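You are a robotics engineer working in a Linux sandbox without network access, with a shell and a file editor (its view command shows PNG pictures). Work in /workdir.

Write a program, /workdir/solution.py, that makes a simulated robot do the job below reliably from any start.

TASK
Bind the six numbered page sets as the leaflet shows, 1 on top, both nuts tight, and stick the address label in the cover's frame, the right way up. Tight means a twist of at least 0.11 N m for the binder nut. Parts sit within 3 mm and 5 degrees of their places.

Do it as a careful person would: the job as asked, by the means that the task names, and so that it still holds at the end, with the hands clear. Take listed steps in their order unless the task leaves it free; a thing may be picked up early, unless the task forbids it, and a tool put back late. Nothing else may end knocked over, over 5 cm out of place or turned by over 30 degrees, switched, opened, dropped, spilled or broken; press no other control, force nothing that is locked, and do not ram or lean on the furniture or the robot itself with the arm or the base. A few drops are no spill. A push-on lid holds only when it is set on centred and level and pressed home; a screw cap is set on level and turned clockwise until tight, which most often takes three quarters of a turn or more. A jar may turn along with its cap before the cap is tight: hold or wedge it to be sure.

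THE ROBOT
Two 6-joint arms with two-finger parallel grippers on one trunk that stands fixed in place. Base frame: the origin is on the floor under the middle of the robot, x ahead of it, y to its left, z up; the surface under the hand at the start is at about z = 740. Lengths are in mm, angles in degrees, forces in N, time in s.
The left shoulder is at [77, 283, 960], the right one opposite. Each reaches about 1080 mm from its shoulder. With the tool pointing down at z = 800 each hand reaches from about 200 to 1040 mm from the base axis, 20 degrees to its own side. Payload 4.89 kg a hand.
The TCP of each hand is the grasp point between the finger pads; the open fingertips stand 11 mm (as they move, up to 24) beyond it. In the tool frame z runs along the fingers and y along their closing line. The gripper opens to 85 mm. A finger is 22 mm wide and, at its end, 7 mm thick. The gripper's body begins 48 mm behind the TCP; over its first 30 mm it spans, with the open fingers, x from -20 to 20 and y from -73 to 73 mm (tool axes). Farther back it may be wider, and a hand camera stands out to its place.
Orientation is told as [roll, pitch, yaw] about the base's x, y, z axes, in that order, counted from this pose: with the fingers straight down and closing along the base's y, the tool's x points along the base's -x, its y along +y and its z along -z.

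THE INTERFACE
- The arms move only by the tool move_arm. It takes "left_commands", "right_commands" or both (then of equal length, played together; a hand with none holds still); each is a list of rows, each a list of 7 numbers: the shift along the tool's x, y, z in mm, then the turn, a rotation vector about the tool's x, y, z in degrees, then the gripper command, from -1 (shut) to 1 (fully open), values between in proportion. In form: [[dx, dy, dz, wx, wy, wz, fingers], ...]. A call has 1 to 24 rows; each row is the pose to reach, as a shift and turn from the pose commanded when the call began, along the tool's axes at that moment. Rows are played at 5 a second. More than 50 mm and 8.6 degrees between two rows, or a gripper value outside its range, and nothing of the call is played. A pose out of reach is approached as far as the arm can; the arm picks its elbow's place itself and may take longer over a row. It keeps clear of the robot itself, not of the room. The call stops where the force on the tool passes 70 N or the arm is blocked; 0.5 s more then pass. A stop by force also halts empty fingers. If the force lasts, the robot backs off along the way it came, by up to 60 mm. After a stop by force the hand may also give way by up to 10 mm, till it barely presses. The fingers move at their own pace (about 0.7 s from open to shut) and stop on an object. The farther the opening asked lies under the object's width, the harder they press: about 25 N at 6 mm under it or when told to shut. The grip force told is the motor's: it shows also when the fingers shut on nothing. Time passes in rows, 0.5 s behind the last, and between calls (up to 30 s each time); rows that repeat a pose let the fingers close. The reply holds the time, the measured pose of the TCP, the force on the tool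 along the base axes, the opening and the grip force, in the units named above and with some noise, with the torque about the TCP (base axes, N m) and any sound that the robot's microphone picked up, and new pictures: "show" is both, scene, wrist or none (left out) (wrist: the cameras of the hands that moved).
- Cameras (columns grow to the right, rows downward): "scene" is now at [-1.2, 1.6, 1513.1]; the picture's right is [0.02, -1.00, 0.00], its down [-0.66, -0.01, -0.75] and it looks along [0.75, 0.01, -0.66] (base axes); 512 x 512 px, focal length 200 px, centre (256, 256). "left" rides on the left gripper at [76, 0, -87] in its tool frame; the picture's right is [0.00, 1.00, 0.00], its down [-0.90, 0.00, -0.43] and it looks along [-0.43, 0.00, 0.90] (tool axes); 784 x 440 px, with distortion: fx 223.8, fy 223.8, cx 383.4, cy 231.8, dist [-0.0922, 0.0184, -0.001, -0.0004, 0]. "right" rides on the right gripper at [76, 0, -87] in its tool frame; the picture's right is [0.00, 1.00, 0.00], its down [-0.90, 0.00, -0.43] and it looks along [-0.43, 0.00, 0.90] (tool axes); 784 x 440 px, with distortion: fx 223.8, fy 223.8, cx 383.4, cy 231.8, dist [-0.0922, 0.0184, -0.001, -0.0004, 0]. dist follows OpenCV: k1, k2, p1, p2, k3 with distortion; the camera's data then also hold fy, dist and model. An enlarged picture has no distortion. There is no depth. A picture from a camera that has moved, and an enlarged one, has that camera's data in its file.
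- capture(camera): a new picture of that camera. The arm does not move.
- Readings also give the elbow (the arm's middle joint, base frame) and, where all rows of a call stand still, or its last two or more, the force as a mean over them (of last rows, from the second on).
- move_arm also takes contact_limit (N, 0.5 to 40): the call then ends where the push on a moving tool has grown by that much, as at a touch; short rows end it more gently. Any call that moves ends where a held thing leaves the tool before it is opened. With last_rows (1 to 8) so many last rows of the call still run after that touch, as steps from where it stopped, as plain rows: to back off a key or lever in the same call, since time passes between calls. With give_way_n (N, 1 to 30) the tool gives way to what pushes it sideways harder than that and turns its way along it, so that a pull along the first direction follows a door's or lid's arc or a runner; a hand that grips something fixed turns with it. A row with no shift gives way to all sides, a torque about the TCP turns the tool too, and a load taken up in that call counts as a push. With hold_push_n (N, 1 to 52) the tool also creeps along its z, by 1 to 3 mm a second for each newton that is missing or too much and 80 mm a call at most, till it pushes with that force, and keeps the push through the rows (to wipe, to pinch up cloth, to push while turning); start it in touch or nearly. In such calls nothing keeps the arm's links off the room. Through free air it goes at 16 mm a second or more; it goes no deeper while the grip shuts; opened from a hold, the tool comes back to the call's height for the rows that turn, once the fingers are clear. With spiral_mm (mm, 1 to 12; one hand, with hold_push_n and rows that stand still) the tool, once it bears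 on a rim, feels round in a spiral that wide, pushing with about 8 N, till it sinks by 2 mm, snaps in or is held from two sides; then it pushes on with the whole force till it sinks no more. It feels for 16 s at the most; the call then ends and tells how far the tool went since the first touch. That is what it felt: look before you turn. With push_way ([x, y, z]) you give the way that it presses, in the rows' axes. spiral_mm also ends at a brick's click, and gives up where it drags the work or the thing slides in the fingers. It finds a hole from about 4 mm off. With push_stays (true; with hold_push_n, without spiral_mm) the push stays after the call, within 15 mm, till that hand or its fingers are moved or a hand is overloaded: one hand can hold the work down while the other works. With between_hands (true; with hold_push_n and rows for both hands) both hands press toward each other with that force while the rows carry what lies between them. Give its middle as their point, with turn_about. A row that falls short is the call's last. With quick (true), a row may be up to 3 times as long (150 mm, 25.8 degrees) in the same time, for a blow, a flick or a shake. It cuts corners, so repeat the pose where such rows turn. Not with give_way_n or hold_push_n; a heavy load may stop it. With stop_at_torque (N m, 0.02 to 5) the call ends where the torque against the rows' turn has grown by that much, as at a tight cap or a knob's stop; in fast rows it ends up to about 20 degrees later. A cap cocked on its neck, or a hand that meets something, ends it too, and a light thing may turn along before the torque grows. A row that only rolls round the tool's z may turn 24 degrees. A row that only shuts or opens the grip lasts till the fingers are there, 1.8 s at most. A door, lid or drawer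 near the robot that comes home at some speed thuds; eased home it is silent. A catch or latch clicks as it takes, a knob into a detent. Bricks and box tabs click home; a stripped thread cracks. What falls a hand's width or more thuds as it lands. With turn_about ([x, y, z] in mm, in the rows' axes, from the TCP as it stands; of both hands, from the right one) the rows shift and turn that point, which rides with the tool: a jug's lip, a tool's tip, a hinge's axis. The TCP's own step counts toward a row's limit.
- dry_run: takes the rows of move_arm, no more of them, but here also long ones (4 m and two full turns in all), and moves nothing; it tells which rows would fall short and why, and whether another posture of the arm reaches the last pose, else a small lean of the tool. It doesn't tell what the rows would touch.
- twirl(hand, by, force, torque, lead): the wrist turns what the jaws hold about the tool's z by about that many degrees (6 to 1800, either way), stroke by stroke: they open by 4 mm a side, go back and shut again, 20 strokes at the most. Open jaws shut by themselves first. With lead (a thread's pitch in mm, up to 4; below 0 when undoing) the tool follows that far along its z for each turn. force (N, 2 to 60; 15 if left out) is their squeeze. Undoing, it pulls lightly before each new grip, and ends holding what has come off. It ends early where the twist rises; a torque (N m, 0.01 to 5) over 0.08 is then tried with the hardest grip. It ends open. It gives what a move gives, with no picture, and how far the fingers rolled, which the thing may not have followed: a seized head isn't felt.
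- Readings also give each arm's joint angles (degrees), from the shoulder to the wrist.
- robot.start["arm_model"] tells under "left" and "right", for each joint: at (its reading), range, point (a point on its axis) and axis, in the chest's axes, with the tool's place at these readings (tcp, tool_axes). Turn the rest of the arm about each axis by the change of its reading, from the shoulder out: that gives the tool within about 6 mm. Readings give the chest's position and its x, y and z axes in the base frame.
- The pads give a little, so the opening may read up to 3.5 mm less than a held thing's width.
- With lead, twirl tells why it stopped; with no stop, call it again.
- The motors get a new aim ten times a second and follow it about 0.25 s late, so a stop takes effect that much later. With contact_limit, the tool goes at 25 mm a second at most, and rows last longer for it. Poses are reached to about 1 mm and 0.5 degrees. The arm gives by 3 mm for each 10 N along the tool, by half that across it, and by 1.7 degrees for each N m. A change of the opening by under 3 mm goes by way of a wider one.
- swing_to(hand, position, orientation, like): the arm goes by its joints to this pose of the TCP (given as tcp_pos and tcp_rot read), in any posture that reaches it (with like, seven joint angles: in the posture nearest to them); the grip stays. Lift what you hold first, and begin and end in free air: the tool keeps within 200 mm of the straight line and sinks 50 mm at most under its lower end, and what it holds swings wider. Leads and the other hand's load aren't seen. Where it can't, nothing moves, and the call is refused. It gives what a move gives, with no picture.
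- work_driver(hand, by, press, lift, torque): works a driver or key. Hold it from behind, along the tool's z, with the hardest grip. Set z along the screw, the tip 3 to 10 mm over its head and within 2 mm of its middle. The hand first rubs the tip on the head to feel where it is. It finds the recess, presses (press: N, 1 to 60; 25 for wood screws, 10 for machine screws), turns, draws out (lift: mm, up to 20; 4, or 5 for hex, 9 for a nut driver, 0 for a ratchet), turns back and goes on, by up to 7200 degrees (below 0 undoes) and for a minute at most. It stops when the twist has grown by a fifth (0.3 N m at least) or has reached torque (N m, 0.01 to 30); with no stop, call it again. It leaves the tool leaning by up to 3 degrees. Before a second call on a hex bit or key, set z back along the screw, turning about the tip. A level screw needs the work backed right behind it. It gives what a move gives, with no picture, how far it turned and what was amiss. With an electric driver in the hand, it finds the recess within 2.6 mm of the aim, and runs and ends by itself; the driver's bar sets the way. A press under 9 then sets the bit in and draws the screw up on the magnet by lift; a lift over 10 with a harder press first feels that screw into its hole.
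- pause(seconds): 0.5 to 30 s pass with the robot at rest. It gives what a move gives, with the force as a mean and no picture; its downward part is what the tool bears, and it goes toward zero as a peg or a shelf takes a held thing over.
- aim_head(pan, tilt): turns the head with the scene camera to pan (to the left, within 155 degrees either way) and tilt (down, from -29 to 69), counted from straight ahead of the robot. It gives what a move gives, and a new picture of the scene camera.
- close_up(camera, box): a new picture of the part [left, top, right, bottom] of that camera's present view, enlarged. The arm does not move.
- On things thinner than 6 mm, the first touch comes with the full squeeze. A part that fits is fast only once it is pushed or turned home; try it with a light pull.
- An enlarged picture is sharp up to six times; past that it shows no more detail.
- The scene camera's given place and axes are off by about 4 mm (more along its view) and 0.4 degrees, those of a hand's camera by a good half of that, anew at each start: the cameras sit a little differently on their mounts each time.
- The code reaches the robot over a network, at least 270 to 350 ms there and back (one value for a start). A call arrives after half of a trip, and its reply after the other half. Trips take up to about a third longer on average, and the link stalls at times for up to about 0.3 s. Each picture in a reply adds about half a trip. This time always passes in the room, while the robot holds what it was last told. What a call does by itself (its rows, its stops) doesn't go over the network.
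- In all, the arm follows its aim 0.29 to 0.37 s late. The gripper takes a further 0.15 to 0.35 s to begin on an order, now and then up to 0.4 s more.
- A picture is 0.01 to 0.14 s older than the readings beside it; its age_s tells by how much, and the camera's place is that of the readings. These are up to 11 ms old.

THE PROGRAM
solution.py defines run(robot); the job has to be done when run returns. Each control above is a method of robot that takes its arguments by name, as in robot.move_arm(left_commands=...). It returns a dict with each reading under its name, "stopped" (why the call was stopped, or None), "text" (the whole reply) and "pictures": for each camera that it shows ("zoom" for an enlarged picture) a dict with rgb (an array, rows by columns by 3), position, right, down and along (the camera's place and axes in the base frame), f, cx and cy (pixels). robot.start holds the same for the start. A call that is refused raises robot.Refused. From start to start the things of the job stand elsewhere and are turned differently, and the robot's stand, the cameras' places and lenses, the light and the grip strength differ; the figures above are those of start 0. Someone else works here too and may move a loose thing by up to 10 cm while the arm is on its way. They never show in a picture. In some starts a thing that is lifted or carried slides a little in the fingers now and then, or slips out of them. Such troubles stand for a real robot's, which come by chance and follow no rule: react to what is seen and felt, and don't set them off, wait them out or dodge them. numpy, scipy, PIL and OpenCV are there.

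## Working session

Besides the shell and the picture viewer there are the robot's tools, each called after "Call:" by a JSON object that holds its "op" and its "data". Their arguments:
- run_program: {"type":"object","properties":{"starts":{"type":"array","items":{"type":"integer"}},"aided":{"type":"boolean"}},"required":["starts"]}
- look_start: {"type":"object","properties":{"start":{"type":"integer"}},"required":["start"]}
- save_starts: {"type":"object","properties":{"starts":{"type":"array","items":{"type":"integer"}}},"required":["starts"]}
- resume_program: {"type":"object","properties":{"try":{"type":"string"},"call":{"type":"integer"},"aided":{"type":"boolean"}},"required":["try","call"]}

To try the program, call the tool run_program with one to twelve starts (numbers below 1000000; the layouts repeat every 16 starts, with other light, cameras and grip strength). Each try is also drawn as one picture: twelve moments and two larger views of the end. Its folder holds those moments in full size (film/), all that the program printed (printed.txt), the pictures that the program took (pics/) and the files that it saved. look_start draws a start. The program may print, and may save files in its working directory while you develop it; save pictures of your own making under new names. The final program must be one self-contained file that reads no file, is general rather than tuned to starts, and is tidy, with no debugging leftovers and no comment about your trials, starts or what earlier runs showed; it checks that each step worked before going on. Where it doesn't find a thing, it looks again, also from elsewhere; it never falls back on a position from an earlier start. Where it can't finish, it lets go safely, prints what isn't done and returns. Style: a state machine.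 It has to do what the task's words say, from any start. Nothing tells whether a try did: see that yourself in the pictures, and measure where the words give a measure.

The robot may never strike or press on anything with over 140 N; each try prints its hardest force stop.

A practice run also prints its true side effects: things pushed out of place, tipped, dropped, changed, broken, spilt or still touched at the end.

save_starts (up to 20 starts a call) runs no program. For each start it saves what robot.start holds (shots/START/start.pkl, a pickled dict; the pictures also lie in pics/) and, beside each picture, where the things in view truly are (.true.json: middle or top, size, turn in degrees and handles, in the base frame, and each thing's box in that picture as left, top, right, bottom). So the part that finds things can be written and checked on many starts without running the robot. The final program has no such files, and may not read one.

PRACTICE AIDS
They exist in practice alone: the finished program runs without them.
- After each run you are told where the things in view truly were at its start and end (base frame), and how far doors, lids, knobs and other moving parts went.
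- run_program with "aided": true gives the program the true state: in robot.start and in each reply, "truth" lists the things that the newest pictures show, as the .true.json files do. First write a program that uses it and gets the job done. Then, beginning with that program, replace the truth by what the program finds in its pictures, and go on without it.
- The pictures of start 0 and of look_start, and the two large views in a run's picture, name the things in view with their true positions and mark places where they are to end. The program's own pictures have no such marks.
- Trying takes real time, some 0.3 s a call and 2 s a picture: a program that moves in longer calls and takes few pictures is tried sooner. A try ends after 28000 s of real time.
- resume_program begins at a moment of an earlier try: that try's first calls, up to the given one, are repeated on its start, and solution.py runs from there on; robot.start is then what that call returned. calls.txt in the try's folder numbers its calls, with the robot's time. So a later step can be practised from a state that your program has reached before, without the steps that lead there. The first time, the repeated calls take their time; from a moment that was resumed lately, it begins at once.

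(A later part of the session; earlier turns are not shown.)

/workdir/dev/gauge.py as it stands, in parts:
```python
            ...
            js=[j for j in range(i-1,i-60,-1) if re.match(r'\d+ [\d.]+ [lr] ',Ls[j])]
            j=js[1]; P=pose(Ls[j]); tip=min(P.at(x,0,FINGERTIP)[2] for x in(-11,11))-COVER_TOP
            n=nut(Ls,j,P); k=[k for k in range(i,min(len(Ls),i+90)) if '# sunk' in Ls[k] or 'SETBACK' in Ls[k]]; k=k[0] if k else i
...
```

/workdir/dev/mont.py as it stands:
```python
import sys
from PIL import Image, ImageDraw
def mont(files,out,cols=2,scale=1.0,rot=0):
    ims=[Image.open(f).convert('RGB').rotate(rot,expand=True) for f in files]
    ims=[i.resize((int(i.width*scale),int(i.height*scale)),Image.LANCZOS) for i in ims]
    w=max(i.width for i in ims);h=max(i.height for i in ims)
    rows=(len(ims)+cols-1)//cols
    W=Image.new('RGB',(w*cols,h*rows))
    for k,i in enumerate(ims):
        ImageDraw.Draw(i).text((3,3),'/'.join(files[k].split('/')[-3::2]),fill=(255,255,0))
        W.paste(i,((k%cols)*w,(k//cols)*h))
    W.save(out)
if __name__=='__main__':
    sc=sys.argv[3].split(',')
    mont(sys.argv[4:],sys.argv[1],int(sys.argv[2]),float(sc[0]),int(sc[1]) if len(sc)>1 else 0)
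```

Call:
{"op": "run_program", "data": {"starts": [263,2003,267,49,250,2011,2012,2013,2014,2015,2016,2017], "aided": true}}

```text
start 263: the program ran to its end; ended at 1457 s after 696 calls; force stops 0; side effects: none; picture: runs/068_start263/film.png
truly, at the start (base frame, mm): red page set middle [755.0, 340.0, 839.0], turned -90.0 degrees; orange page set middle [857.0, 340.0, 851.0], turned -90.0 degrees; yellow page set middle [687.0, 340.0, 831.0], turned -90.0 degrees; green page set middle [823.0, 340.0, 847.0], turned -90.0 degrees; blue page set middle [721.0, 340.0, 835.0], turned -90.0 degrees; purple page set middle [789.0, 340.0, 843.0], turned -90.0 degrees; front cover middle [891.0, 340.0, 846.0], turned -90.0 degrees; address label middle [771.0, -290.0, 815.0], turned -98.0 degrees; clamp bar middle [705.0, 33.0, 744.0], turned 58.0 degrees; binder nut middle [778.0, -123.0, 746.0], turned 94.0 degrees; binder nut middle [726.0, -78.0, 746.0], turned -35.0 degrees; post binder middle [810.0, 50.0, 818.0], turned -90.0 degrees
truly, at the end (base frame, mm): red page set middle [803.0, 51.0, 816.0], turned -90.0 degrees; orange page set middle [803.0, 51.0, 814.0], turned -90.0 degrees; yellow page set middle [802.0, 50.0, 811.0], turned -90.0 degrees; green page set middle [803.0, 50.0, 809.0], turned -90.0 degrees; blue page set middle [803.0, 50.0, 807.0], turned -90.0 degrees; purple page set middle [803.0, 50.0, 804.0], turned -90.0 degrees; front cover middle [812.0, 51.0, 818.0], turned -90.0 degrees; address label middle [796.0, 50.0, 819.0], turned -90.0 degrees; clamp bar middle [873.0, 51.0, 824.0], turned 90.0 degrees; binder nut middle [874.0, 90.0, 834.0], turned 56.0 degrees; binder nut middle [874.0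, 10.0, 834.0], turned -147.0 degrees
pick_sheet: stopped in row 8 (left hand): the held thing left the tool; the commanded pose is now the measured one
The part has slipped out of the fingers.
The binder is bound and labelled.

start 2003: the program ran to its end; ended at 1341 s after 715 calls; force stops 0; side effects: none; picture: runs/068_start2003/film.png
truly, at the start (base frame, mm): red page set middle [755.0, 290.0, 839.0], turned -90.0 degrees; orange page set middle [857.0, 290.0, 851.0], turned -90.0 degrees; yellow page set middle [687.0, 290.0, 831.0], turned -90.0 degrees; green page set middle [823.0, 290.0, 847.0], turned -90.0 degrees; blue page set middle [721.0, 290.0, 835.0], turned -90.0 degrees; purple page set middle [789.0, 290.0, 843.0], turned -90.0 degrees; front cover middle [891.0, 290.0, 846.0], turned -90.0 degrees; address label middle [869.0, -389.0, 815.0], turned -84.0 degrees; clamp bar middle [921.0, -261.0, 744.0], turned -22.0 degrees; binder nut middle [721.0, -178.0, 746.0], turned 172.0 degrees; binder nut middle [788.0, -243.0, 746.0], turned 129.0 degrees
truly, at the end (base frame, mm): red page set middle [803.0, 0.0, 816.0], turned -90.0 degrees; orange page set middle [803.0, 1.0, 814.0], turned -90.0 degrees; yellow page set middle [803.0, 1.0, 811.0], turned -90.0 degrees; green page set middle [803.0, 1.0, 809.0], turned -90.0 degrees; blue page set middle [803.0, 0.0, 807.0], turned -90.0 degrees; purple page set middle [803.0, 0.0, 804.0], turned -90.0 degrees; front cover middle [812.0, 1.0, 818.0], turned -90.0 degrees; address label middle [796.0, 0.0, 819.0], turned -90.0 degrees; clamp bar middle [873.0, 0.0, 824.0], turned 90.0 degrees; binder nut middle [873.0, -40.0, 834.0], turned 112.0 degrees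; binder nut middle [874.0, 40.0, 834.0], turned 72.0 degrees
pick_sheet: stopped in row 8 (left hand): the held thing left the tool; the commanded pose is now the measured one
The part has slipped out of the fingers.
set_bar: the clamp bar does not go over the post
The binder is bound and labelled.

start 267: the program ran to its end; ended at 1371 s after 687 calls; force stops 0; side effects: none; picture: runs/068_start267/film.png
truly, at the start (base frame, mm): red page set middle [805.0, 240.0, 839.0], turned -90.0 degrees; orange page set middle [907.0, 240.0, 851.0], turned -90.0 degrees; yellow page set middle [737.0, 240.0, 831.0], turned -90.0 degrees; green page set middle [873.0, 240.0, 847.0], turned -90.0 degrees; blue page set middle [771.0, 240.0, 835.0], turned -90.0 degrees; purple page set middle [839.0, 240.0, 843.0], turned -90.0 degrees; front cover middle [941.0, 240.0, 846.0], turned -90.0 degrees; address label middle [751.0, -423.0, 815.0], turned -68.0 degrees; clamp bar middle [940.0, -258.0, 744.0], turned -20.0 degrees; binder nut middle [722.0, -149.0, 746.0], turned -34.0 degrees; binder nut middle [788.0, -271.0, 746.0], turned 89.0 degrees; post binder middle [860.0, -50.0, 818.0], turned -90.0 degrees; label feeder middle [797.0, -404.0, 777.0], turned -68.0 degrees
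truly, at the end (base frame, mm): red page set middle [852.0, -50.0, 816.0], turned -91.0 degrees; orange page set middle [852.0, -50.0, 814.0], turned -91.0 degrees; yellow page set middle [852.0, -49.0, 811.0], turned -91.0 degrees; green page set middle [852.0, -50.0, 809.0], turned -91.0 degrees; blue page set middle [852.0, -50.0, 807.0], turned -91.0 degrees; purple page set middle [852.0, -50.0, 804.0], turned -91.0 degrees; front cover middle [860.0, -50.0, 818.0], turned -91.0 degrees; address label middle [845.0, -50.0, 819.0], turned -91.0 degrees; clamp bar middle [922.0, -51.0, 824.0], turned 89.0 degrees; binder nut middle [921.0, -91.0, 834.0], turned -117.0 degrees; binder nut middle [923.0, -11.0, 834.0], turned 20.0 degrees
pick_sheet: stopped in row 8 (left hand): the held thing left the tool; the commanded pose is now the measured one
The part has slipped out of the fingers.
pick_sheet: stopped in row 8 (left hand): the held thing left the tool; the commanded pose is now the measured one
The part has slipped out of the fingers.
The binder is bound and labelled.

start 49: the program ran to its end; ended at 446 s after 224 calls; force stops 0; side effects: none; picture: runs/068_start49/film.png
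truly, at the start (base frame, mm): red page set middle [805.0, 390.0, 839.0], turned -90.0 degrees; orange page set middle [907.0, 390.0, 851.0], turned -90.0 degrees; yellow page set middle [737.0, 390.0, 831.0], turned -90.0 degrees; green page set middle [873.0, 390.0, 847.0], turned -90.0 degrees; blue page set middle [771.0, 390.0, 835.0], turned -90.0 degrees; purple page set middle [839.0, 390.0, 843.0], turned -90.0 degrees; front cover middle [941.0, 390.0, 846.0], turned -90.0 degrees; address label middle [835.0, -320.0, 815.0], turned -69.0 degrees; binder nut middle [751.0, -171.0, 746.0], turned -49.0 degrees; binder nut middle [740.0, -16.0, 746.0], turned -126.0 degrees; post binder middle [860.0, 100.0, 818.0], turned -90.0 degrees
truly, at the end (base frame, mm): red page set middle [850.0, 100.0, 816.0], turned -90.0 degrees; orange page set middle [851.0, 100.0, 814.0], turned -90.0 degrees; yellow page set middle [851.0, 99.0, 811.0], turned -90.0 degrees; green page set middle [851.0, 100.0, 809.0], turned -90.0 degrees; blue page set middle [851.0, 99.0, 807.0], turned -90.0 degrees; purple page set middle [851.0, 99.0, 804.0], turned -90.0 degrees; front cover middle [860.0, 100.0, 818.0], turned -90.0 degrees; address label middle [835.0, -320.0, 815.0], turned -69.0 degrees; clamp bar middle [977.0, -438.0, 744.0], turned 109.0 degrees; binder nut middle [751.0, -171.0, 746.0], turned -49.0 degrees; binder nut middle [740.0, -16.0, 746.0], turned -126.0 degrees
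pick_bar: stopped in row 12 (right hand): the arm was blocked (forearm on something outside); the commanded pose is now the measured one
recover: stopped in row 5 (right hand): the arm was blocked (forearm on something outside); the commanded pose is now the measured one
recover: stopped in row 5 (right hand): the arm was blocked (forearm on something outside); the commanded pose is now the measured one
recover: stopped in row 4 (right hand): the arm was blocked (forearm on something outside); the commanded pose is now the measured one
recover: stopped in row 5 (right hand): the arm was blocked (forearm on something outside); the commanded pose is now the measured one
recover: stopped in row 4 (right hand): the arm was blocked (forearm on something outside); the commanded pose is now the measured one
recover: stopped in row 4 (right hand): the arm was blocked; the commanded pose is now the measured one
recover: stopped in row 4 (right hand): the arm was blocked; the commanded pose is now the measured one
recover: stopped in row 5 (right hand): the arm was blocked; the commanded pose is now the measured one
recover: stopped in row 4 (right hand): the arm was blocked; the commanded pose is now the measured one
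Not done: clamp bar, nut, nut, label

start 250: the program ran to its end; ended at 1356 s after 669 calls; force stops 0; side effects: none; picture: runs/068_start250/film.png
truly, at the start (base frame, mm): red page set middle [755.0, 90.0, 839.0], turned -90.0 degrees; orange page set middle [857.0, 90.0, 851.0], turned -90.0 degrees; yellow page set middle [687.0, 90.0, 831.0], turned -90.0 degrees; green page set middle [823.0, 90.0, 847.0], turned -90.0 degrees; blue page set middle [721.0, 90.0, 835.0], turned -90.0 degrees; purple page set middle [789.0, 90.0, 843.0], turned -90.0 degrees; front cover middle [891.0, 90.0, 846.0], turned -90.0 degrees; address label middle [743.0, -595.0, 815.0], turned -75.0 degrees; clamp bar middle [931.0, -78.0, 744.0], turned 104.0 degrees; binder nut middle [843.0, -450.0, 746.0], turned -95.0 degrees; binder nut middle [765.0, -377.0, 746.0], turned 75.0 degrees; post binder middle [810.0, -200.0, 818.0], turned -90.0 degrees; label feeder middle [790.0, -582.0, 777.0], turned -75.0 degrees
truly, at the end (base frame, mm): red page set middle [801.0, -201.0, 816.0], turned -91.0 degrees; orange page set middle [801.0, -200.0, 814.0], turned -91.0 degrees; yellow page set middle [801.0, -200.0, 811.0], turned -91.0 degrees; green page set middle [801.0, -200.0, 809.0], turned -91.0 degrees; blue page set middle [801.0, -200.0, 807.0], turned -91.0 degrees; purple page set middle [801.0, -200.0, 804.0], turned -91.0 degrees; front cover middle [810.0, -200.0, 818.0], turned -91.0 degrees; address label middle [795.0, -200.0, 819.0], turned -90.0 degrees; clamp bar middle [871.0, -202.0, 824.0], turned 89.0 degrees; binder nut middle [872.0, -161.0, 834.0], turned -178.0 degrees; binder nut middle [871.0, -241.0,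 834.0], turned -9.0 degrees
pick_sheet: stopped in row 8 (left hand): the held thing left the tool; the commanded pose is now the measured one
The part has slipped out of the fingers.
The binder is bound and labelled.

start 2011: the program ran to its end; ended at 1280 s after 634 calls; force stops 0; side effects: none; picture: runs/068_start2011/film.png
truly, at the start (base frame, mm): red page set middle [805.0, 240.0, 839.0], turned -90.0 degrees; orange page set middle [907.0, 240.0, 851.0], turned -90.0 degrees; yellow page set middle [737.0, 240.0, 831.0], turned -90.0 degrees; green page set middle [873.0, 240.0, 847.0], turned -90.0 degrees; blue page set middle [771.0, 240.0, 835.0], turned -90.0 degrees; purple page set middle [839.0, 240.0, 843.0], turned -90.0 degrees; front cover middle [941.0, 240.0, 846.0], turned -90.0 degrees; address label middle [751.0, -423.0, 815.0], turned -68.0 degrees; clamp bar middle [940.0, -258.0, 744.0], turned -20.0 degrees; binder nut middle [722.0, -149.0, 746.0], turned -34.0 degrees; binder nut middle [788.0, -271.0, 746.0], turned 89.0 degrees
truly, at the end (base frame, mm): red page set middle [850.0, -49.0, 816.0], turned -92.0 degrees; orange page set middle [850.0, -49.0, 814.0], turned -92.0 degrees; yellow page set middle [850.0, -50.0, 811.0], turned -91.0 degrees; green page set middle [851.0, -50.0, 809.0], turned -91.0 degrees; blue page set middle [851.0, -49.0, 807.0], turned -92.0 degrees; purple page set middle [850.0, -50.0, 804.0], turned -92.0 degrees; front cover middle [859.0, -49.0, 818.0], turned -92.0 degrees; address label middle [844.0, -48.0, 819.0], turned -93.0 degrees; clamp bar middle [921.0, -51.0, 824.0], turned 88.0 degrees; binder nut middle [922.0, -11.0, 834.0], turned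 -121.0 degrees; binder nut middle [920.0, -91.0, 834.0], turned 15.0 degrees
pick_sheet: stopped in row 8 (left hand): the held thing left the tool; the commanded pose is now the measured one
The part has slipped out of the fingers.
The binder is bound and labelled.

start 2012: the program ran to its end; ended at 1290 s after 639 calls; force stops 0; side effects: none; picture: runs/068_start2012/film.png
truly, at the start (base frame, mm): red page set middle [755.0, 340.0, 839.0], turned -90.0 degrees; orange page set middle [857.0, 340.0, 851.0], turned -90.0 degrees; yellow page set middle [687.0, 340.0, 831.0], turned -90.0 degrees; green page set middle [823.0, 340.0, 847.0], turned -90.0 degrees; blue page set middle [721.0, 340.0, 835.0], turned -90.0 degrees; purple page set middle [789.0, 340.0, 843.0], turned -90.0 degrees; front cover middle [891.0, 340.0, 846.0], turned -90.0 degrees; address label middle [876.0, -253.0, 815.0], turned -89.0 degrees; clamp bar middle [752.0, -115.0, 744.0], turned 1.0 degrees; binder nut middle [832.0, -223.0, 746.0], turned 29.0 degrees; binder nut middle [715.0, -287.0, 746.0], turned 124.0 degrees
truly, at the end (base frame, mm): red page set middle [803.0, 51.0, 816.0], turned -90.0 degrees; orange page set middle [803.0, 51.0, 814.0], turned -90.0 degrees; yellow page set middle [802.0, 52.0, 811.0], turned -90.0 degrees; green page set middle [802.0, 52.0, 809.0], turned -90.0 degrees; blue page set middle [803.0, 51.0, 807.0], turned -90.0 degrees; purple page set middle [803.0, 51.0, 804.0], turned -90.0 degrees; front cover middle [812.0, 51.0, 818.0], turned -90.0 degrees; address label middle [796.0, 51.0, 819.0], turned -90.0 degrees; clamp bar middle [874.0, 51.0, 824.0], turned 90.0 degrees; binder nut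 middle [873.0, 11.0, 834.0], turned -19.0 degrees; binder nut middle [874.0, 91.0, 834.0], turned 71.0 degrees
The binder is bound and labelled.

start 2013: the program ran to its end; ended at 1254 s after 596 calls; force stops 0; side effects: none; picture: runs/068_start2013/film.png
truly, at the start (base frame, mm): red page set middle [755.0, 290.0, 839.0], turned -90.0 degrees; orange page set middle [857.0, 290.0, 851.0], turned -90.0 degrees; yellow page set middle [687.0, 290.0, 831.0], turned -90.0 degrees; green page set middle [823.0, 290.0, 847.0], turned -90.0 degrees; blue page set middle [721.0, 290.0, 835.0], turned -90.0 degrees; purple page set middle [789.0, 290.0, 843.0], turned -90.0 degrees; front cover middle [891.0, 290.0, 846.0], turned -90.0 degrees; address label middle [786.0, -387.0, 815.0], turned -98.0 degrees; clamp bar middle [656.0, -106.0, 744.0], turned -123.0 degrees; binder nut middle [846.0, -174.0, 746.0], turned -74.0 degrees; binder nut middle [850.0, -261.0, 746.0], turned -40.0 degrees; post binder middle [810.0, 0.0, 818.0], turned -90.0 degrees; label feeder middle [834.0, -394.0, 777.0], turned -98.0 degrees
truly, at the end (base frame, mm): red page set middle [803.0, 1.0, 816.0], turned -90.0 degrees; orange page set middle [803.0, 1.0, 814.0], turned -90.0 degrees; yellow page set middle [803.0, 1.0, 811.0], turned -90.0 degrees; green page set middle [803.0, 0.0, 809.0], turned -90.0 degrees; blue page set middle [803.0, 0.0, 807.0], turned -90.0 degrees; purple page set middle [802.0, 0.0, 804.0], turned -90.0 degrees; front cover middle [812.0, 1.0, 818.0], turned -90.0 degrees; address label middle [795.0, 1.0, 819.0], turned -89.0 degrees; clamp bar middle [874.0, 0.0, 824.0], turned -90.0 degrees; binder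 nut middle [874.0, 40.0, 834.0], turned -174.0 degrees; binder nut middle [873.0, -40.0, 834.0], turned -103.0 degrees
The binder is bound and labelled.

start 2014: the program ran to its end; ended at 1210 s after 614 calls; force stops 0; side effects: none; picture: runs/068_start2014/film.png
truly, at the start (base frame, mm): red page set middle [805.0, 190.0, 839.0], turned -90.0 degrees; orange page set middle [907.0, 190.0, 851.0], turned -90.0 degrees; yellow page set middle [737.0, 190.0, 831.0], turned -90.0 degrees; green page set middle [873.0, 190.0, 847.0], turned -90.0 degrees; blue page set middle [771.0, 190.0, 835.0], turned -90.0 degrees; purple page set middle [839.0, 190.0, 843.0], turned -90.0 degrees; front cover middle [941.0, 190.0, 846.0], turned -90.0 degrees; address label middle [724.0, -498.0, 815.0], turned -78.0 degrees; clamp bar middle [945.0, -340.0, 744.0], turned 67.0 degrees; binder nut middle [702.0, -345.0, 746.0], turned 89.0 degrees; binder nut middle [806.0, -264.0, 746.0], turned -93.0 degrees; post binder middle [860.0, -100.0, 818.0], turned -90.0 degrees; label feeder middle [771.0, -488.0, 777.0], turned -78.0 degrees
truly, at the end (base frame, mm): red page set middle [853.0, -99.0, 816.0], turned -90.0 degrees; orange page set middle [853.0, -99.0, 814.0], turned -90.0 degrees; yellow page set middle [852.0, -99.0, 811.0], turned -90.0 degrees; green page set middle [853.0, -100.0, 809.0], turned -90.0 degrees; blue page set middle [853.0, -100.0, 807.0], turned -90.0 degrees; purple page set middle [852.0, -99.0, 804.0], turned -90.0 degrees; front cover middle [861.0, -99.0, 818.0], turned -90.0 degrees; address label middle [846.0, -100.0, 819.0], turned -90.0 degrees; clamp bar middle [924.0, -99.0, 824.0],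 turned 90.0 degrees; binder nut middle [923.0, -59.0, 834.0], turned 24.0 degrees; binder nut middle [923.0, -139.0, 834.0], turned 143.0 degrees
The binder is bound and labelled.

start 2015: the program ran to its end; ended at 1299 s after 635 calls; force stops 0; side effects: none; picture: runs/068_start2015/film.png
truly, at the start (base frame, mm): red page set middle [755.0, 190.0, 839.0], turned -90.0 degrees; orange page set middle [857.0, 190.0, 851.0], turned -90.0 degrees; yellow page set middle [687.0, 190.0, 831.0], turned -90.0 degrees; green page set middle [823.0, 190.0, 847.0], turned -90.0 degrees; blue page set middle [721.0, 190.0, 835.0], turned -90.0 degrees; purple page set middle [789.0, 190.0, 843.0], turned -90.0 degrees; front cover middle [891.0, 190.0, 846.0], turned -90.0 degrees; address label middle [847.0, -417.0, 815.0], turned -75.0 degrees; clamp bar middle [707.0, -574.0, 744.0], turned -107.0 degrees; binder nut middle [771.0, -440.0, 746.0], turned -177.0 degrees; binder nut middle [771.0, -378.0, 746.0], turned 120.0 degrees
truly, at the end (base frame, mm): red page set middle [803.0, -98.0, 816.0], turned -90.0 degrees; orange page set middle [803.0, -98.0, 814.0], turned -90.0 degrees; yellow page set middle [803.0, -99.0, 811.0], turned -90.0 degrees; green page set middle [803.0, -98.0, 809.0], turned -90.0 degrees; blue page set middle [803.0, -98.0, 807.0], turned -90.0 degrees; purple page set middle [802.0, -98.0, 804.0], turned -90.0 degrees; front cover middle [812.0, -98.0, 818.0], turned -90.0 degrees; address label middle [797.0, -98.0, 819.0], turned -90.0 degrees; clamp bar middle [874.0, -99.0, 824.0], turned -90.0 degrees; binder nut middle [874.0, -139.0, 834.0], turned 124.0 degrees; binder nut middle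 [873.0, -59.0, 834.0], turned 58.0 degrees
The binder is bound and labelled.

start 2016: the program ran to its end; ended at 1329 s after 647 calls; force stops 0; side effects: none; picture: runs/068_start2016/film.png
truly, at the start (base frame, mm): red page set middle [755.0, 290.0, 839.0], turned -90.0 degrees; orange page set middle [857.0, 290.0, 851.0], turned -90.0 degrees; yellow page set middle [687.0, 290.0, 831.0], turned -90.0 degrees; green page set middle [823.0, 290.0, 847.0], turned -90.0 degrees; blue page set middle [721.0, 290.0, 835.0], turned -90.0 degrees; purple page set middle [789.0, 290.0, 843.0], turned -90.0 degrees; front cover middle [891.0, 290.0, 846.0], turned -90.0 degrees; address label middle [883.0, -410.0, 815.0], turned -88.0 degrees; clamp bar middle [695.0, -38.0, 744.0], turned -96.0 degrees; binder nut middle [956.0, -253.0, 746.0], turned -116.0 degrees; binder nut middle [714.0, -234.0, 746.0], turned 123.0 degrees
truly, at the end (base frame, mm): red page set middle [803.0, 2.0, 816.0], turned -90.0 degrees; orange page set middle [803.0, 2.0, 814.0], turned -90.0 degrees; yellow page set middle [803.0, 1.0, 811.0], turned -90.0 degrees; green page set middle [803.0, 1.0, 809.0], turned -90.0 degrees; blue page set middle [803.0, 2.0, 807.0], turned -90.0 degrees; purple page set middle [803.0, 1.0, 804.0], turned -90.0 degrees; front cover middle [811.0, 2.0, 818.0], turned -90.0 degrees; address label middle [795.0, 2.0, 819.0], turned -89.0 degrees; clamp bar middle [873.0, 1.0, 824.0], turned -90.0 degrees; binder nut middle [874.0, -39.0, 834.0], turned 180.0 degrees; binder nut middle [874.0, 41.0, 834.0], turned 65.0 degrees
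The binder is bound and labelled.

start 2017: the program ran to its end; ended at 1454 s after 728 calls; force stops 0; side effects: none; picture: runs/068_start2017/film.png
truly, at the start (base frame, mm): red page set middle [805.0, 390.0, 839.0], turned -90.0 degrees; orange page set middle [907.0, 390.0, 851.0], turned -90.0 degrees; yellow page set middle [737.0, 390.0, 831.0], turned -90.0 degrees; green page set middle [873.0, 390.0, 847.0], turned -90.0 degrees; blue page set middle [771.0, 390.0, 835.0], turned -90.0 degrees; purple page set middle [839.0, 390.0, 843.0], turned -90.0 degrees; front cover middle [941.0, 390.0, 846.0], turned -90.0 degrees; address label middle [835.0, -320.0, 815.0], turned -69.0 degrees; clamp bar middle [1001.0, 57.0, 744.0], turned 109.0 degrees; binder nut middle [751.0, -171.0, 746.0], turned -49.0 degrees; binder nut middle [740.0, -16.0, 746.0], turned -126.0 degrees; post binder middle [860.0, 100.0, 818.0], turned -90.0 degrees
truly, at the end (base frame, mm): red page set middle [852.0, 99.0, 816.0], turned -90.0 degrees; orange page set middle [852.0, 100.0, 814.0], turned -90.0 degrees; yellow page set middle [851.0, 100.0, 811.0], turned -90.0 degrees; green page set middle [851.0, 99.0, 809.0], turned -90.0 degrees; blue page set middle [852.0, 99.0, 807.0], turned -90.0 degrees; purple page set middle [851.0, 100.0, 804.0], turned -90.0 degrees; front cover middle [861.0, 100.0, 818.0], turned -90.0 degrees; address label middle [846.0, 99.0, 819.0], turned -89.0 degrees; clamp bar middle [924.0, 99.0, 824.0], turned 90.0 degrees; binder nut middle [923.0, 139.0, 834.0], turned -100.0 degrees; binder nut middle [923.0, 59.0, 834.0], turned 162.0 degrees
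The binder is bound and labelled.
```

```bash
cd /workdir; f=runs/068_start49/log.txt; n=$(grep -n "== pick_bar" $f | head -1 | cut -d: -f1); sed -n "$n,\$p" $f | grep -v -E "pause|close_up|page set|T (address|leaflet|front|binder|post)" | cut -c1-150 | head -60; python3 dev/mont.py /tmp/m.png 2 0.8 $(ls runs/068_start49/film/* | tail -2); cd dev; sed -i 's/-COVER_TOP$/-POST_TOP/' gauge.py; python3 gauge.py '068*' | cut -d' ' -f2-
```

```text
== pick_bar after call 161
162 303.2 l 14 [561.0, 418.5, 1220.4] [-0.1, 0.0, 0.0] F [0.0, -0.3, 0.3] T [0.0, 0.0, 0.06] w 10.2 0.2 
163 307.4 r 16 [560.4, -420.7, 1220.2] [0.2, -0.4, 0.0] F [-1.0, 0.5, -0.2] T [0.01, 0.01, 0.01] w 85.4 0.0 
   # candidate 0.817 [ 838.5  -318.88  816.  ] 21.0
   # candidate 1.321 [1082.64 -113.75  746.3 ] -87.0
172 316.9 r 17 [1022.9, -130.7, 851.8] [16.0, 25.5, -129.6] F [0.0, -0.4, 0.1] T [0.0, 0.01, 0.04] w 85.4 0.0 
   # clamp bar 0.841 [1080.44 -118.04  747.  ]
175 324.4 r 19 [1022.6, -131.1, 850.8] [0.1, -27.0, 16.7] F [0.3, 0.6, -0.2] T [-0.01, 0.02, -0.02] w 85.4 0.0 
   # clamp bar 1.34 [1078.35 -114.34  747.  ]
178 330.7 r 17 [559.4, -419.7, 1220.0] [-0.2, -0.2, 0.3] F [-0.1, -0.3, -0.4] T [0.04, -0.01, 0.02] w 85.4 0.0 
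179 336.7 l 21 [930.3, 124.7, 1026.3] [12.3, 20.3, -168.4] F [-0.7, 0.2, -0.7] T [-0.01, 0.02, 0.03] w 85.1 0.1 
   # candidate 1.972 [1001.21   55.09  746.3 ] -72.0
182 340.4 l 4 [947.8, 86.0, 893.2] [14.3, 23.4, -168.5] F [-0.7, -0.5, 0.2] T [0.04, -0.01, 0.01] w 85.1 0.1 
   # clamp bar 1.955 [1001.95   56.3   747.  ]
   # drag right [1013.89   -9.48  770.77] [[   0.      0.      0.  ]
 [   0.    -64.      0.  ]
 [  26.05 -211.72    0.  ]]
185 351.3 l 21 [560.4, 419.5, 1220.5] [0.0, 0.1, -0.2] F [0.8, -0.2, 0.8] T [0.03, -0.01, 0.02] w 85.1 0.1 
186 356.8 r 18 [979.6, -50.5, 919.7] [-43.7, -0.2, 138.6] F [0.4, 0.4, -0.6] T [-0.02, -0.04, 0.04] w 0.0 21.3 
187 359.0 r 6 [1013.6, -10.2, 776.5] [-43.6, -0.2, 138.6] F [-0.1, 0.4, -0.7] T [0.01, -0.01, 0.0] w 0.0 21.0 
188 361.0 r 5 [1014.3, -10.0, 769.3] [-44.0, 0.2, 138.6] F [0.1, 0.8, 0.0] T [-0.01, -0.02, -0.03] w 0.0 21.7 stopped in row 5 (right hand): the force
      T clamp bar (1002.0, 58.0, 744.0) 109.0 0 [740.0, 749.0]
189 366.8 r 24 [1023.5, -126.1, 769.1] [-44.4, 0.0, 138.6] F [-0.4, 1.2, 6.3] T [0.07, -0.05, -0.01] w 0.0 20.8 
      T clamp bar (1011.0, -58.0, 744.0) 109.0 0 [740.0, 749.0]
190 370.9 r 16 [1039.9, -222.0, 769.2] [-44.0, 0.1, 138.7] F [-1.2, 2.2, 6.4] T [0.11, -0.02, 0.03] w 0.0 21.4 
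      T clamp bar (1027.0, -154.0, 744.0) 109.0 0 [740.0, 749.0]
191 372.9 r 1 [1040.7, -222.6, 804.2] [-43.7, 0.0, 138.6] F [-0.3, 0.5, -0.1] T [-0.05, -0.01, 0.01] w 0.0 22.1 
      T clamp bar (1027.0, -155.0, 744.0) 109.0 0 [740.0, 749.0]
192 378.5 r 23 [559.2, -418.0, 1220.9] [0.2, 0.0, -0.1] F [1.0, 0.1, -0.8] T [-0.02, 0.0, 0.01] w 0.0 21.4 
   # candidate 1.924 [1031.82 -155.59  746.3 ] -69.0
197 386.2 r 17 [978.5, -169.1, 857.0] [14.2, 23.1, -131.9] F [0.3, -0.5, 0.3] T [0.01, 0.0, 0.02] w 85.0 0.1 
   # clamp bar 1.962 [1027.1  -154.18  747.  ]
   # drag right [1039.74 -194.2   774.91] [[   0.      0.      0.  ]
 [   0.   -256.      0.  ]
 [-114.91 -352.42    0.  ]]
200 392.1 r 3 [1015.1, -212.6, 924.3] [0.2, 28.1, -141.9] F [-0.4, 0.3, 0.0] T [0.02, -0.01, -0.04] w 0.0 23.1 
201 394.0 r 5 [1039.1, -194.4, 782.3] [-0.1, 27.8, -142.0] F [0.6, -0.3, -0.1] T [0.01, -0.03, 0.01] w 0.0 23.4 
202 395.8 r 5 [1040.1, -193.5, 775.1] [-0.1, 27.8, -142.0] F [0.5, -0.3, 0.1] T [-0.03, 0.01, -0.04] w 0.0 23.0 stopped in row 5 (right hand): the for
203 401.6 r 24 [1039.7, -311.7, 775.0] [0.0, 28.1, -141.9] F [-1.7, 1.4, 6.0] T [0.02, 0.0, 0.01] w 0.0 18.8 
      T clamp bar (1027.0, -273.0, 744.0) 109.0 0 [740.0, 749.0]
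204 407.3 r 24 [1035.0, -453.9, 775.2] [0.1, 28.1, -141.9] F [1.3, 1.4, 6.6] T [0.03, -0.06, 0.0] w 0.0 19.6 
      T clamp bar (1022.0, -415.0, 744.0) 109.0 0 [740.0, 749.0]
205 410.5 r 24 [988.5, -477.1, 775.1] [0.0, 27.9, -141.3] F [-0.8, 0.3, -0.6] T [0.05, 0.01, -0.03] w 0.0 23.0 stopped in row 12 (right hand): the arm
      T clamp bar (977.0, -438.0, 744.0) 109.0 0 [740.0, 749.0]
!! SETBACK pick_bar stopped in row 12 (right hand): the arm was blocked (forearm on something outside); the commanded pose is now the measured one
== recover after call 205
207 414.1 r 9 [974.1, -476.5, 798.9] [-0.4, 27.6, -141.0] F [-0.2, -0.6, 0.0] T [0.01, 0.02, 0.02] w 0.0 23.4 stopped in row 5 (right hand): the arm w
!! SETBACK recover stopped in row 5 (right hand): the arm was blocked (forearm on something outside); the commanded pose is now the measured one
== recover after call 207
209 417.6 r 9 [960.3, -476.8, 822.7] [-0.8, 27.2, -140.6] F [-0.1, 0.5, -0.3] T [0.01, 0.01, -0.02] w 0.0 23.6 stopped in row 5 (right hand): the arm 
!! SETBACK recover stopped in row 5 (right hand): the arm was blocked (forearm on something outside); the commanded pose is now the measured one
== recover after call 209
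211 420.9 r 8 [952.0, -477.2, 843.6] [-0.6, 27.1, -140.1] F [1.2, -4.7, -0.7] T [0.41, 0.04, 0.15] w 0.0 22.3 stopped in row 4 (right hand): the arm w
!! SETBACK recover stopped in row 4 (right hand): the arm was blocked (forearm on something outside); the commanded pose is now the measured one
== recover after call 211
213 424.5 r 9 [940.5, -476.4, 866.5] [-1.0, 27.0, -139.6] F [0.5, -0.4, -0.7] T [-0.01, 0.01, -0.03] w 0.0 23.4 stopped in row 5 (right hand): the arm
!! SETBACK recover stopped in row 5 (right hand): the arm was blocked (forearm on something outside); the commanded pose is now the measured one
== recover after call 213
215 427.8 r 8 [930.9, -476.2, 885.0] [-1.1, 26.9, -139.3] F [0.6, 0.2, 0.5] T [0.03, 0.02, 0.0] w 0.0 23.7 stopped in row 4 (right hand): the arm was 
!! SETBACK recover stopped in row 4 (right hand): the arm was blocked (forearm on something outside); the commanded pose is now the measured one
068_start2011 tilt 10  0.0 0.912 [ 0.47 -0.13 0. ] Fz 0.6 836.0 [-0.  0.  0.] 835.0  sunk 2.002
068_start2013 tilt 0  0.0 0.785 [ 0.26 -0.23 0. ] Fz 0.7 836.0 [-0.  0.  1.] 833.0  sunk 3.2 [
068_start2014 tilt 0  -0.6 0.742 [ 0.41 0.63 -0.6 ] Fz 0.0 836.0 [ 0. -0.  0.] 833.0  sunk 3.599
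068_start250 tilt 0  0.5 0.757 [-0.1  0.47 0.5 ] Fz 0.2 836.0 [-1. -0.  1.] 833.0  sunk 3.2 [
068_start250 tilt 0  0.0 0.801 [0.27 0.6 0. ] Fz 1.3 836.0 [ 0. -1.  1.] 833.0  sunk 3.401
068_start2003 tilt 10  0.103 0.9 [ 0.27 -0.03 0.1 ] Fz 0.4 836.0 [0. 1. 0.] 833.0  sunk 3.695
068_start263 tilt 0  0.2 0.701 [ 0.41 -0.07 0.2 ] Fz -0.6 836.0 [0. 1. 1.] 833.0  sunk 3.401
068_start267 tilt 10  -0.008 0.893 [-0.01 0.09 -0.01] Fz 0.5 836.0 [ 1. -1.  0.] 833.0  sunk 3.605
068_start2012 tilt 25  0.107 0.911 [-0.64 0.01 0.11] Fz 0.7 836.0 [-1. -0. -0.] 836.0  sunk 0.294
068_start263 tilt 18  -0.2 0.915 [-0.03 0.94 -0.2 ] Fz 1.2 836.0 [0. 1. 0.] 835.0  sunk 0.507
068_start2012 tilt 18  0.0 0.915 [-1.07 -0.16 0. ] Fz 0.8 836.0 [ 1.  0. -0.] 836.0  sunk -0.20
068_start2016 tilt 10  -0.303 0.903 [ 0.2  0.25 -0.3 ] Fz 0.1 836.0 [ 1. -0.  0.] 833.0  sunk 3.404
068_start2016 tilt 0  -0.1 0.8 [ 0.15 0.12 -0.1 ] Fz 1.3 836.0 [-0.  0.  0.] 833.0  sunk 3.6 [
068_start2013 tilt 10  -0.203 0.904 [ 0.2 -0.1 -0.2] Fz 0.5 836.0 [ 0. -1.  0.] 833.0  sunk 2.695
068_start2017 tilt 25  -0.193 0.909 [ 0.43 0.38 -0.19] Fz 1.1 836.0 [-0. -0.  1.] 836.0  sunk 0.592
068_start2015 tilt 10  -0.197 0.816 [-3.23 -0.18 -0.2  Fz 1.0 836.0 [ 0. -0.  1.] 833.0  sunk 3.4 [
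068_start2015 tilt 0  -0.199 0.767 [-0.35 0.09 -0.2 ] Fz 1.4 836.0 [-1. -1.  1.] 833.0  sunk 3.301
068_start2011 tilt 18  -0.295 0.901 [-0.36 -0.25 -0.3  Fz 1.6 836.0 [1. 0. 0.] 833.0  sunk 3.495
068_start2003 tilt 0  -0.099 0.801 [ 1.14 0.47 -0.1 ] Fz 1.6 836.0 [ 1. -0.  1.] 836.0  sunk 0.108
068_start267 tilt 18  -0.395 0.907 [-0.3  0.06 -0.4 ] Fz 0.7 836.0 [-0. -0. -0.] 836.0  sunk 0.196
068_start2014 tilt 10  -0.403 0.906 [ 0.34 0.1 -0.4 ] Fz 0.4 836.0 [-0. -0.  1.] 833.0  sunk 3.2 [
068_start2017 tilt 10  -0.1 0.917 [ 0.04 0.18 -0.1 ] Fz 0.7 836.0 [-0.  0.  0.] 835.0  sunk 0.603
```

View /tmp/m.png

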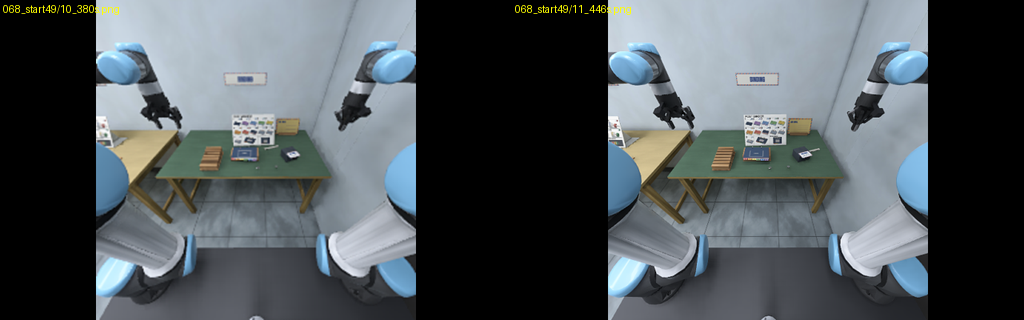

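```bash
cd /workdir; ls; ls src dev; wc -l src/*; cat mk.sh final.sh
```

```text
dev
final.sh
mk.sh
pics
runs
shots
solution.py
src
start0
dev:
b_vision_drawn.py
casts.py
d_job_drawn.py
droplog.py
e1.py
e10.py
e11.py
e12.py
e13.py
e14.py
e15.py
e16.py
e17.py
e18.py
e19.py
e2.py
e3.py
e4.py
e5.py
e6.py
e7.py
e8.py
e9.py
ed.py
exp_cover.py
exp_drop.py
exp_flip.py
exp_grip.py
exp_label2.py
exp_label3.py
exp_nuts.py
exp_peel.py
exp_sheet.py
final_052.py
final_059.py
gauge.py
kin.py
lablog.py
lg.sh
lib.py
lib2.py
mc_plan.py
mkjob.py
mock.py
mont.py
nutlog.py
nuts.pkl
off.py
ov.py
probe.py
src_052
src_059
src_065
sunk.py
t1.py
t10.py
t11.py
t12.py
t13.py
t14.py
t15.py
t16.py
t17.py
t18.py
t19.py
t2.py
t20.py
t21.py
t22.py
t23.py
t24.py
t25.py
t26.py
t27.py
t28.py
t29.py
t3.py
t30.py
t31.py
t32.py
t33.py
t34.py
t35.py
t36.py
t37.py
t38.py
t39.py
t4.py
t40.py
t41.py
t43.py
t44.py
t45.py
t46.py
t47.py
t48.py
t49.py
t5.py
t50.py
t51.py
t52.py
t53.py
t54.py
t55.py
t56.py
t57.py
t58.py
t6.py
t7.py
t8.py
t9.py
t_perch.py
truth.py
twists.py
vis.py

src:
a_base.py
b_vision.py
c_rig.py
d_job.py
z_dev.py
  268 src/a_base.py
  344 src/b_vision.py
  230 src/c_rig.py
  942 src/d_job.py
   61 src/z_dev.py
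 1845 total
#!/bin/bash
# mk.sh [run_folder call]  -> dev build, optionally resuming
cd /workdir; cat src/a_base.py src/b_vision.py src/c_rig.py src/d_job.py src/z_dev.py > solution.py
if [ -n "$1" ]; then L=$(grep "^$2 " runs/$1/states.txt | tail -1 | cut -d' ' -f2-); echo "RESUME = ($2, $L)" >> solution.py; fi
python3 -c "import ast;ast.parse(open('/workdir/solution.py').read())"
#!/bin/bash
cd /workdir; cat src/a_base.py src/b_vision.py src/c_rig.py src/d_job.py | grep -v '^\s*NOTE(' > solution.py
python3 - <<'PY'
import ast
s=open('/workdir/solution.py').read().rstrip('\n')+'\n'
open('/workdir/solution.py','w').write(s)
t=ast.parse(s)
print('lines',s.count('\n'),'long',[i+1 for i,l in enumerate(s.split('\n')) if len(l)>120], 'NOTE' in s)
import re,collections
names=collections.Counter(re.findall(r'[A-Za-z_]\w*',s))
defs=[n.name for n in ast.walk(t) if isinstance(n,(ast.FunctionDef,ast.ClassDef))]+[n.id for n in ast.walk(t) if isinstance(n,ast.Name) and isinstance(n.ctx,ast.Store)]+[n.attr for n in ast.walk(t) if isinstance(n,ast.Attribute) and isinstance(n.ctx,ast.Store)]
print('unused',sorted({d for d in defs if names[d]<2}))
PY
```

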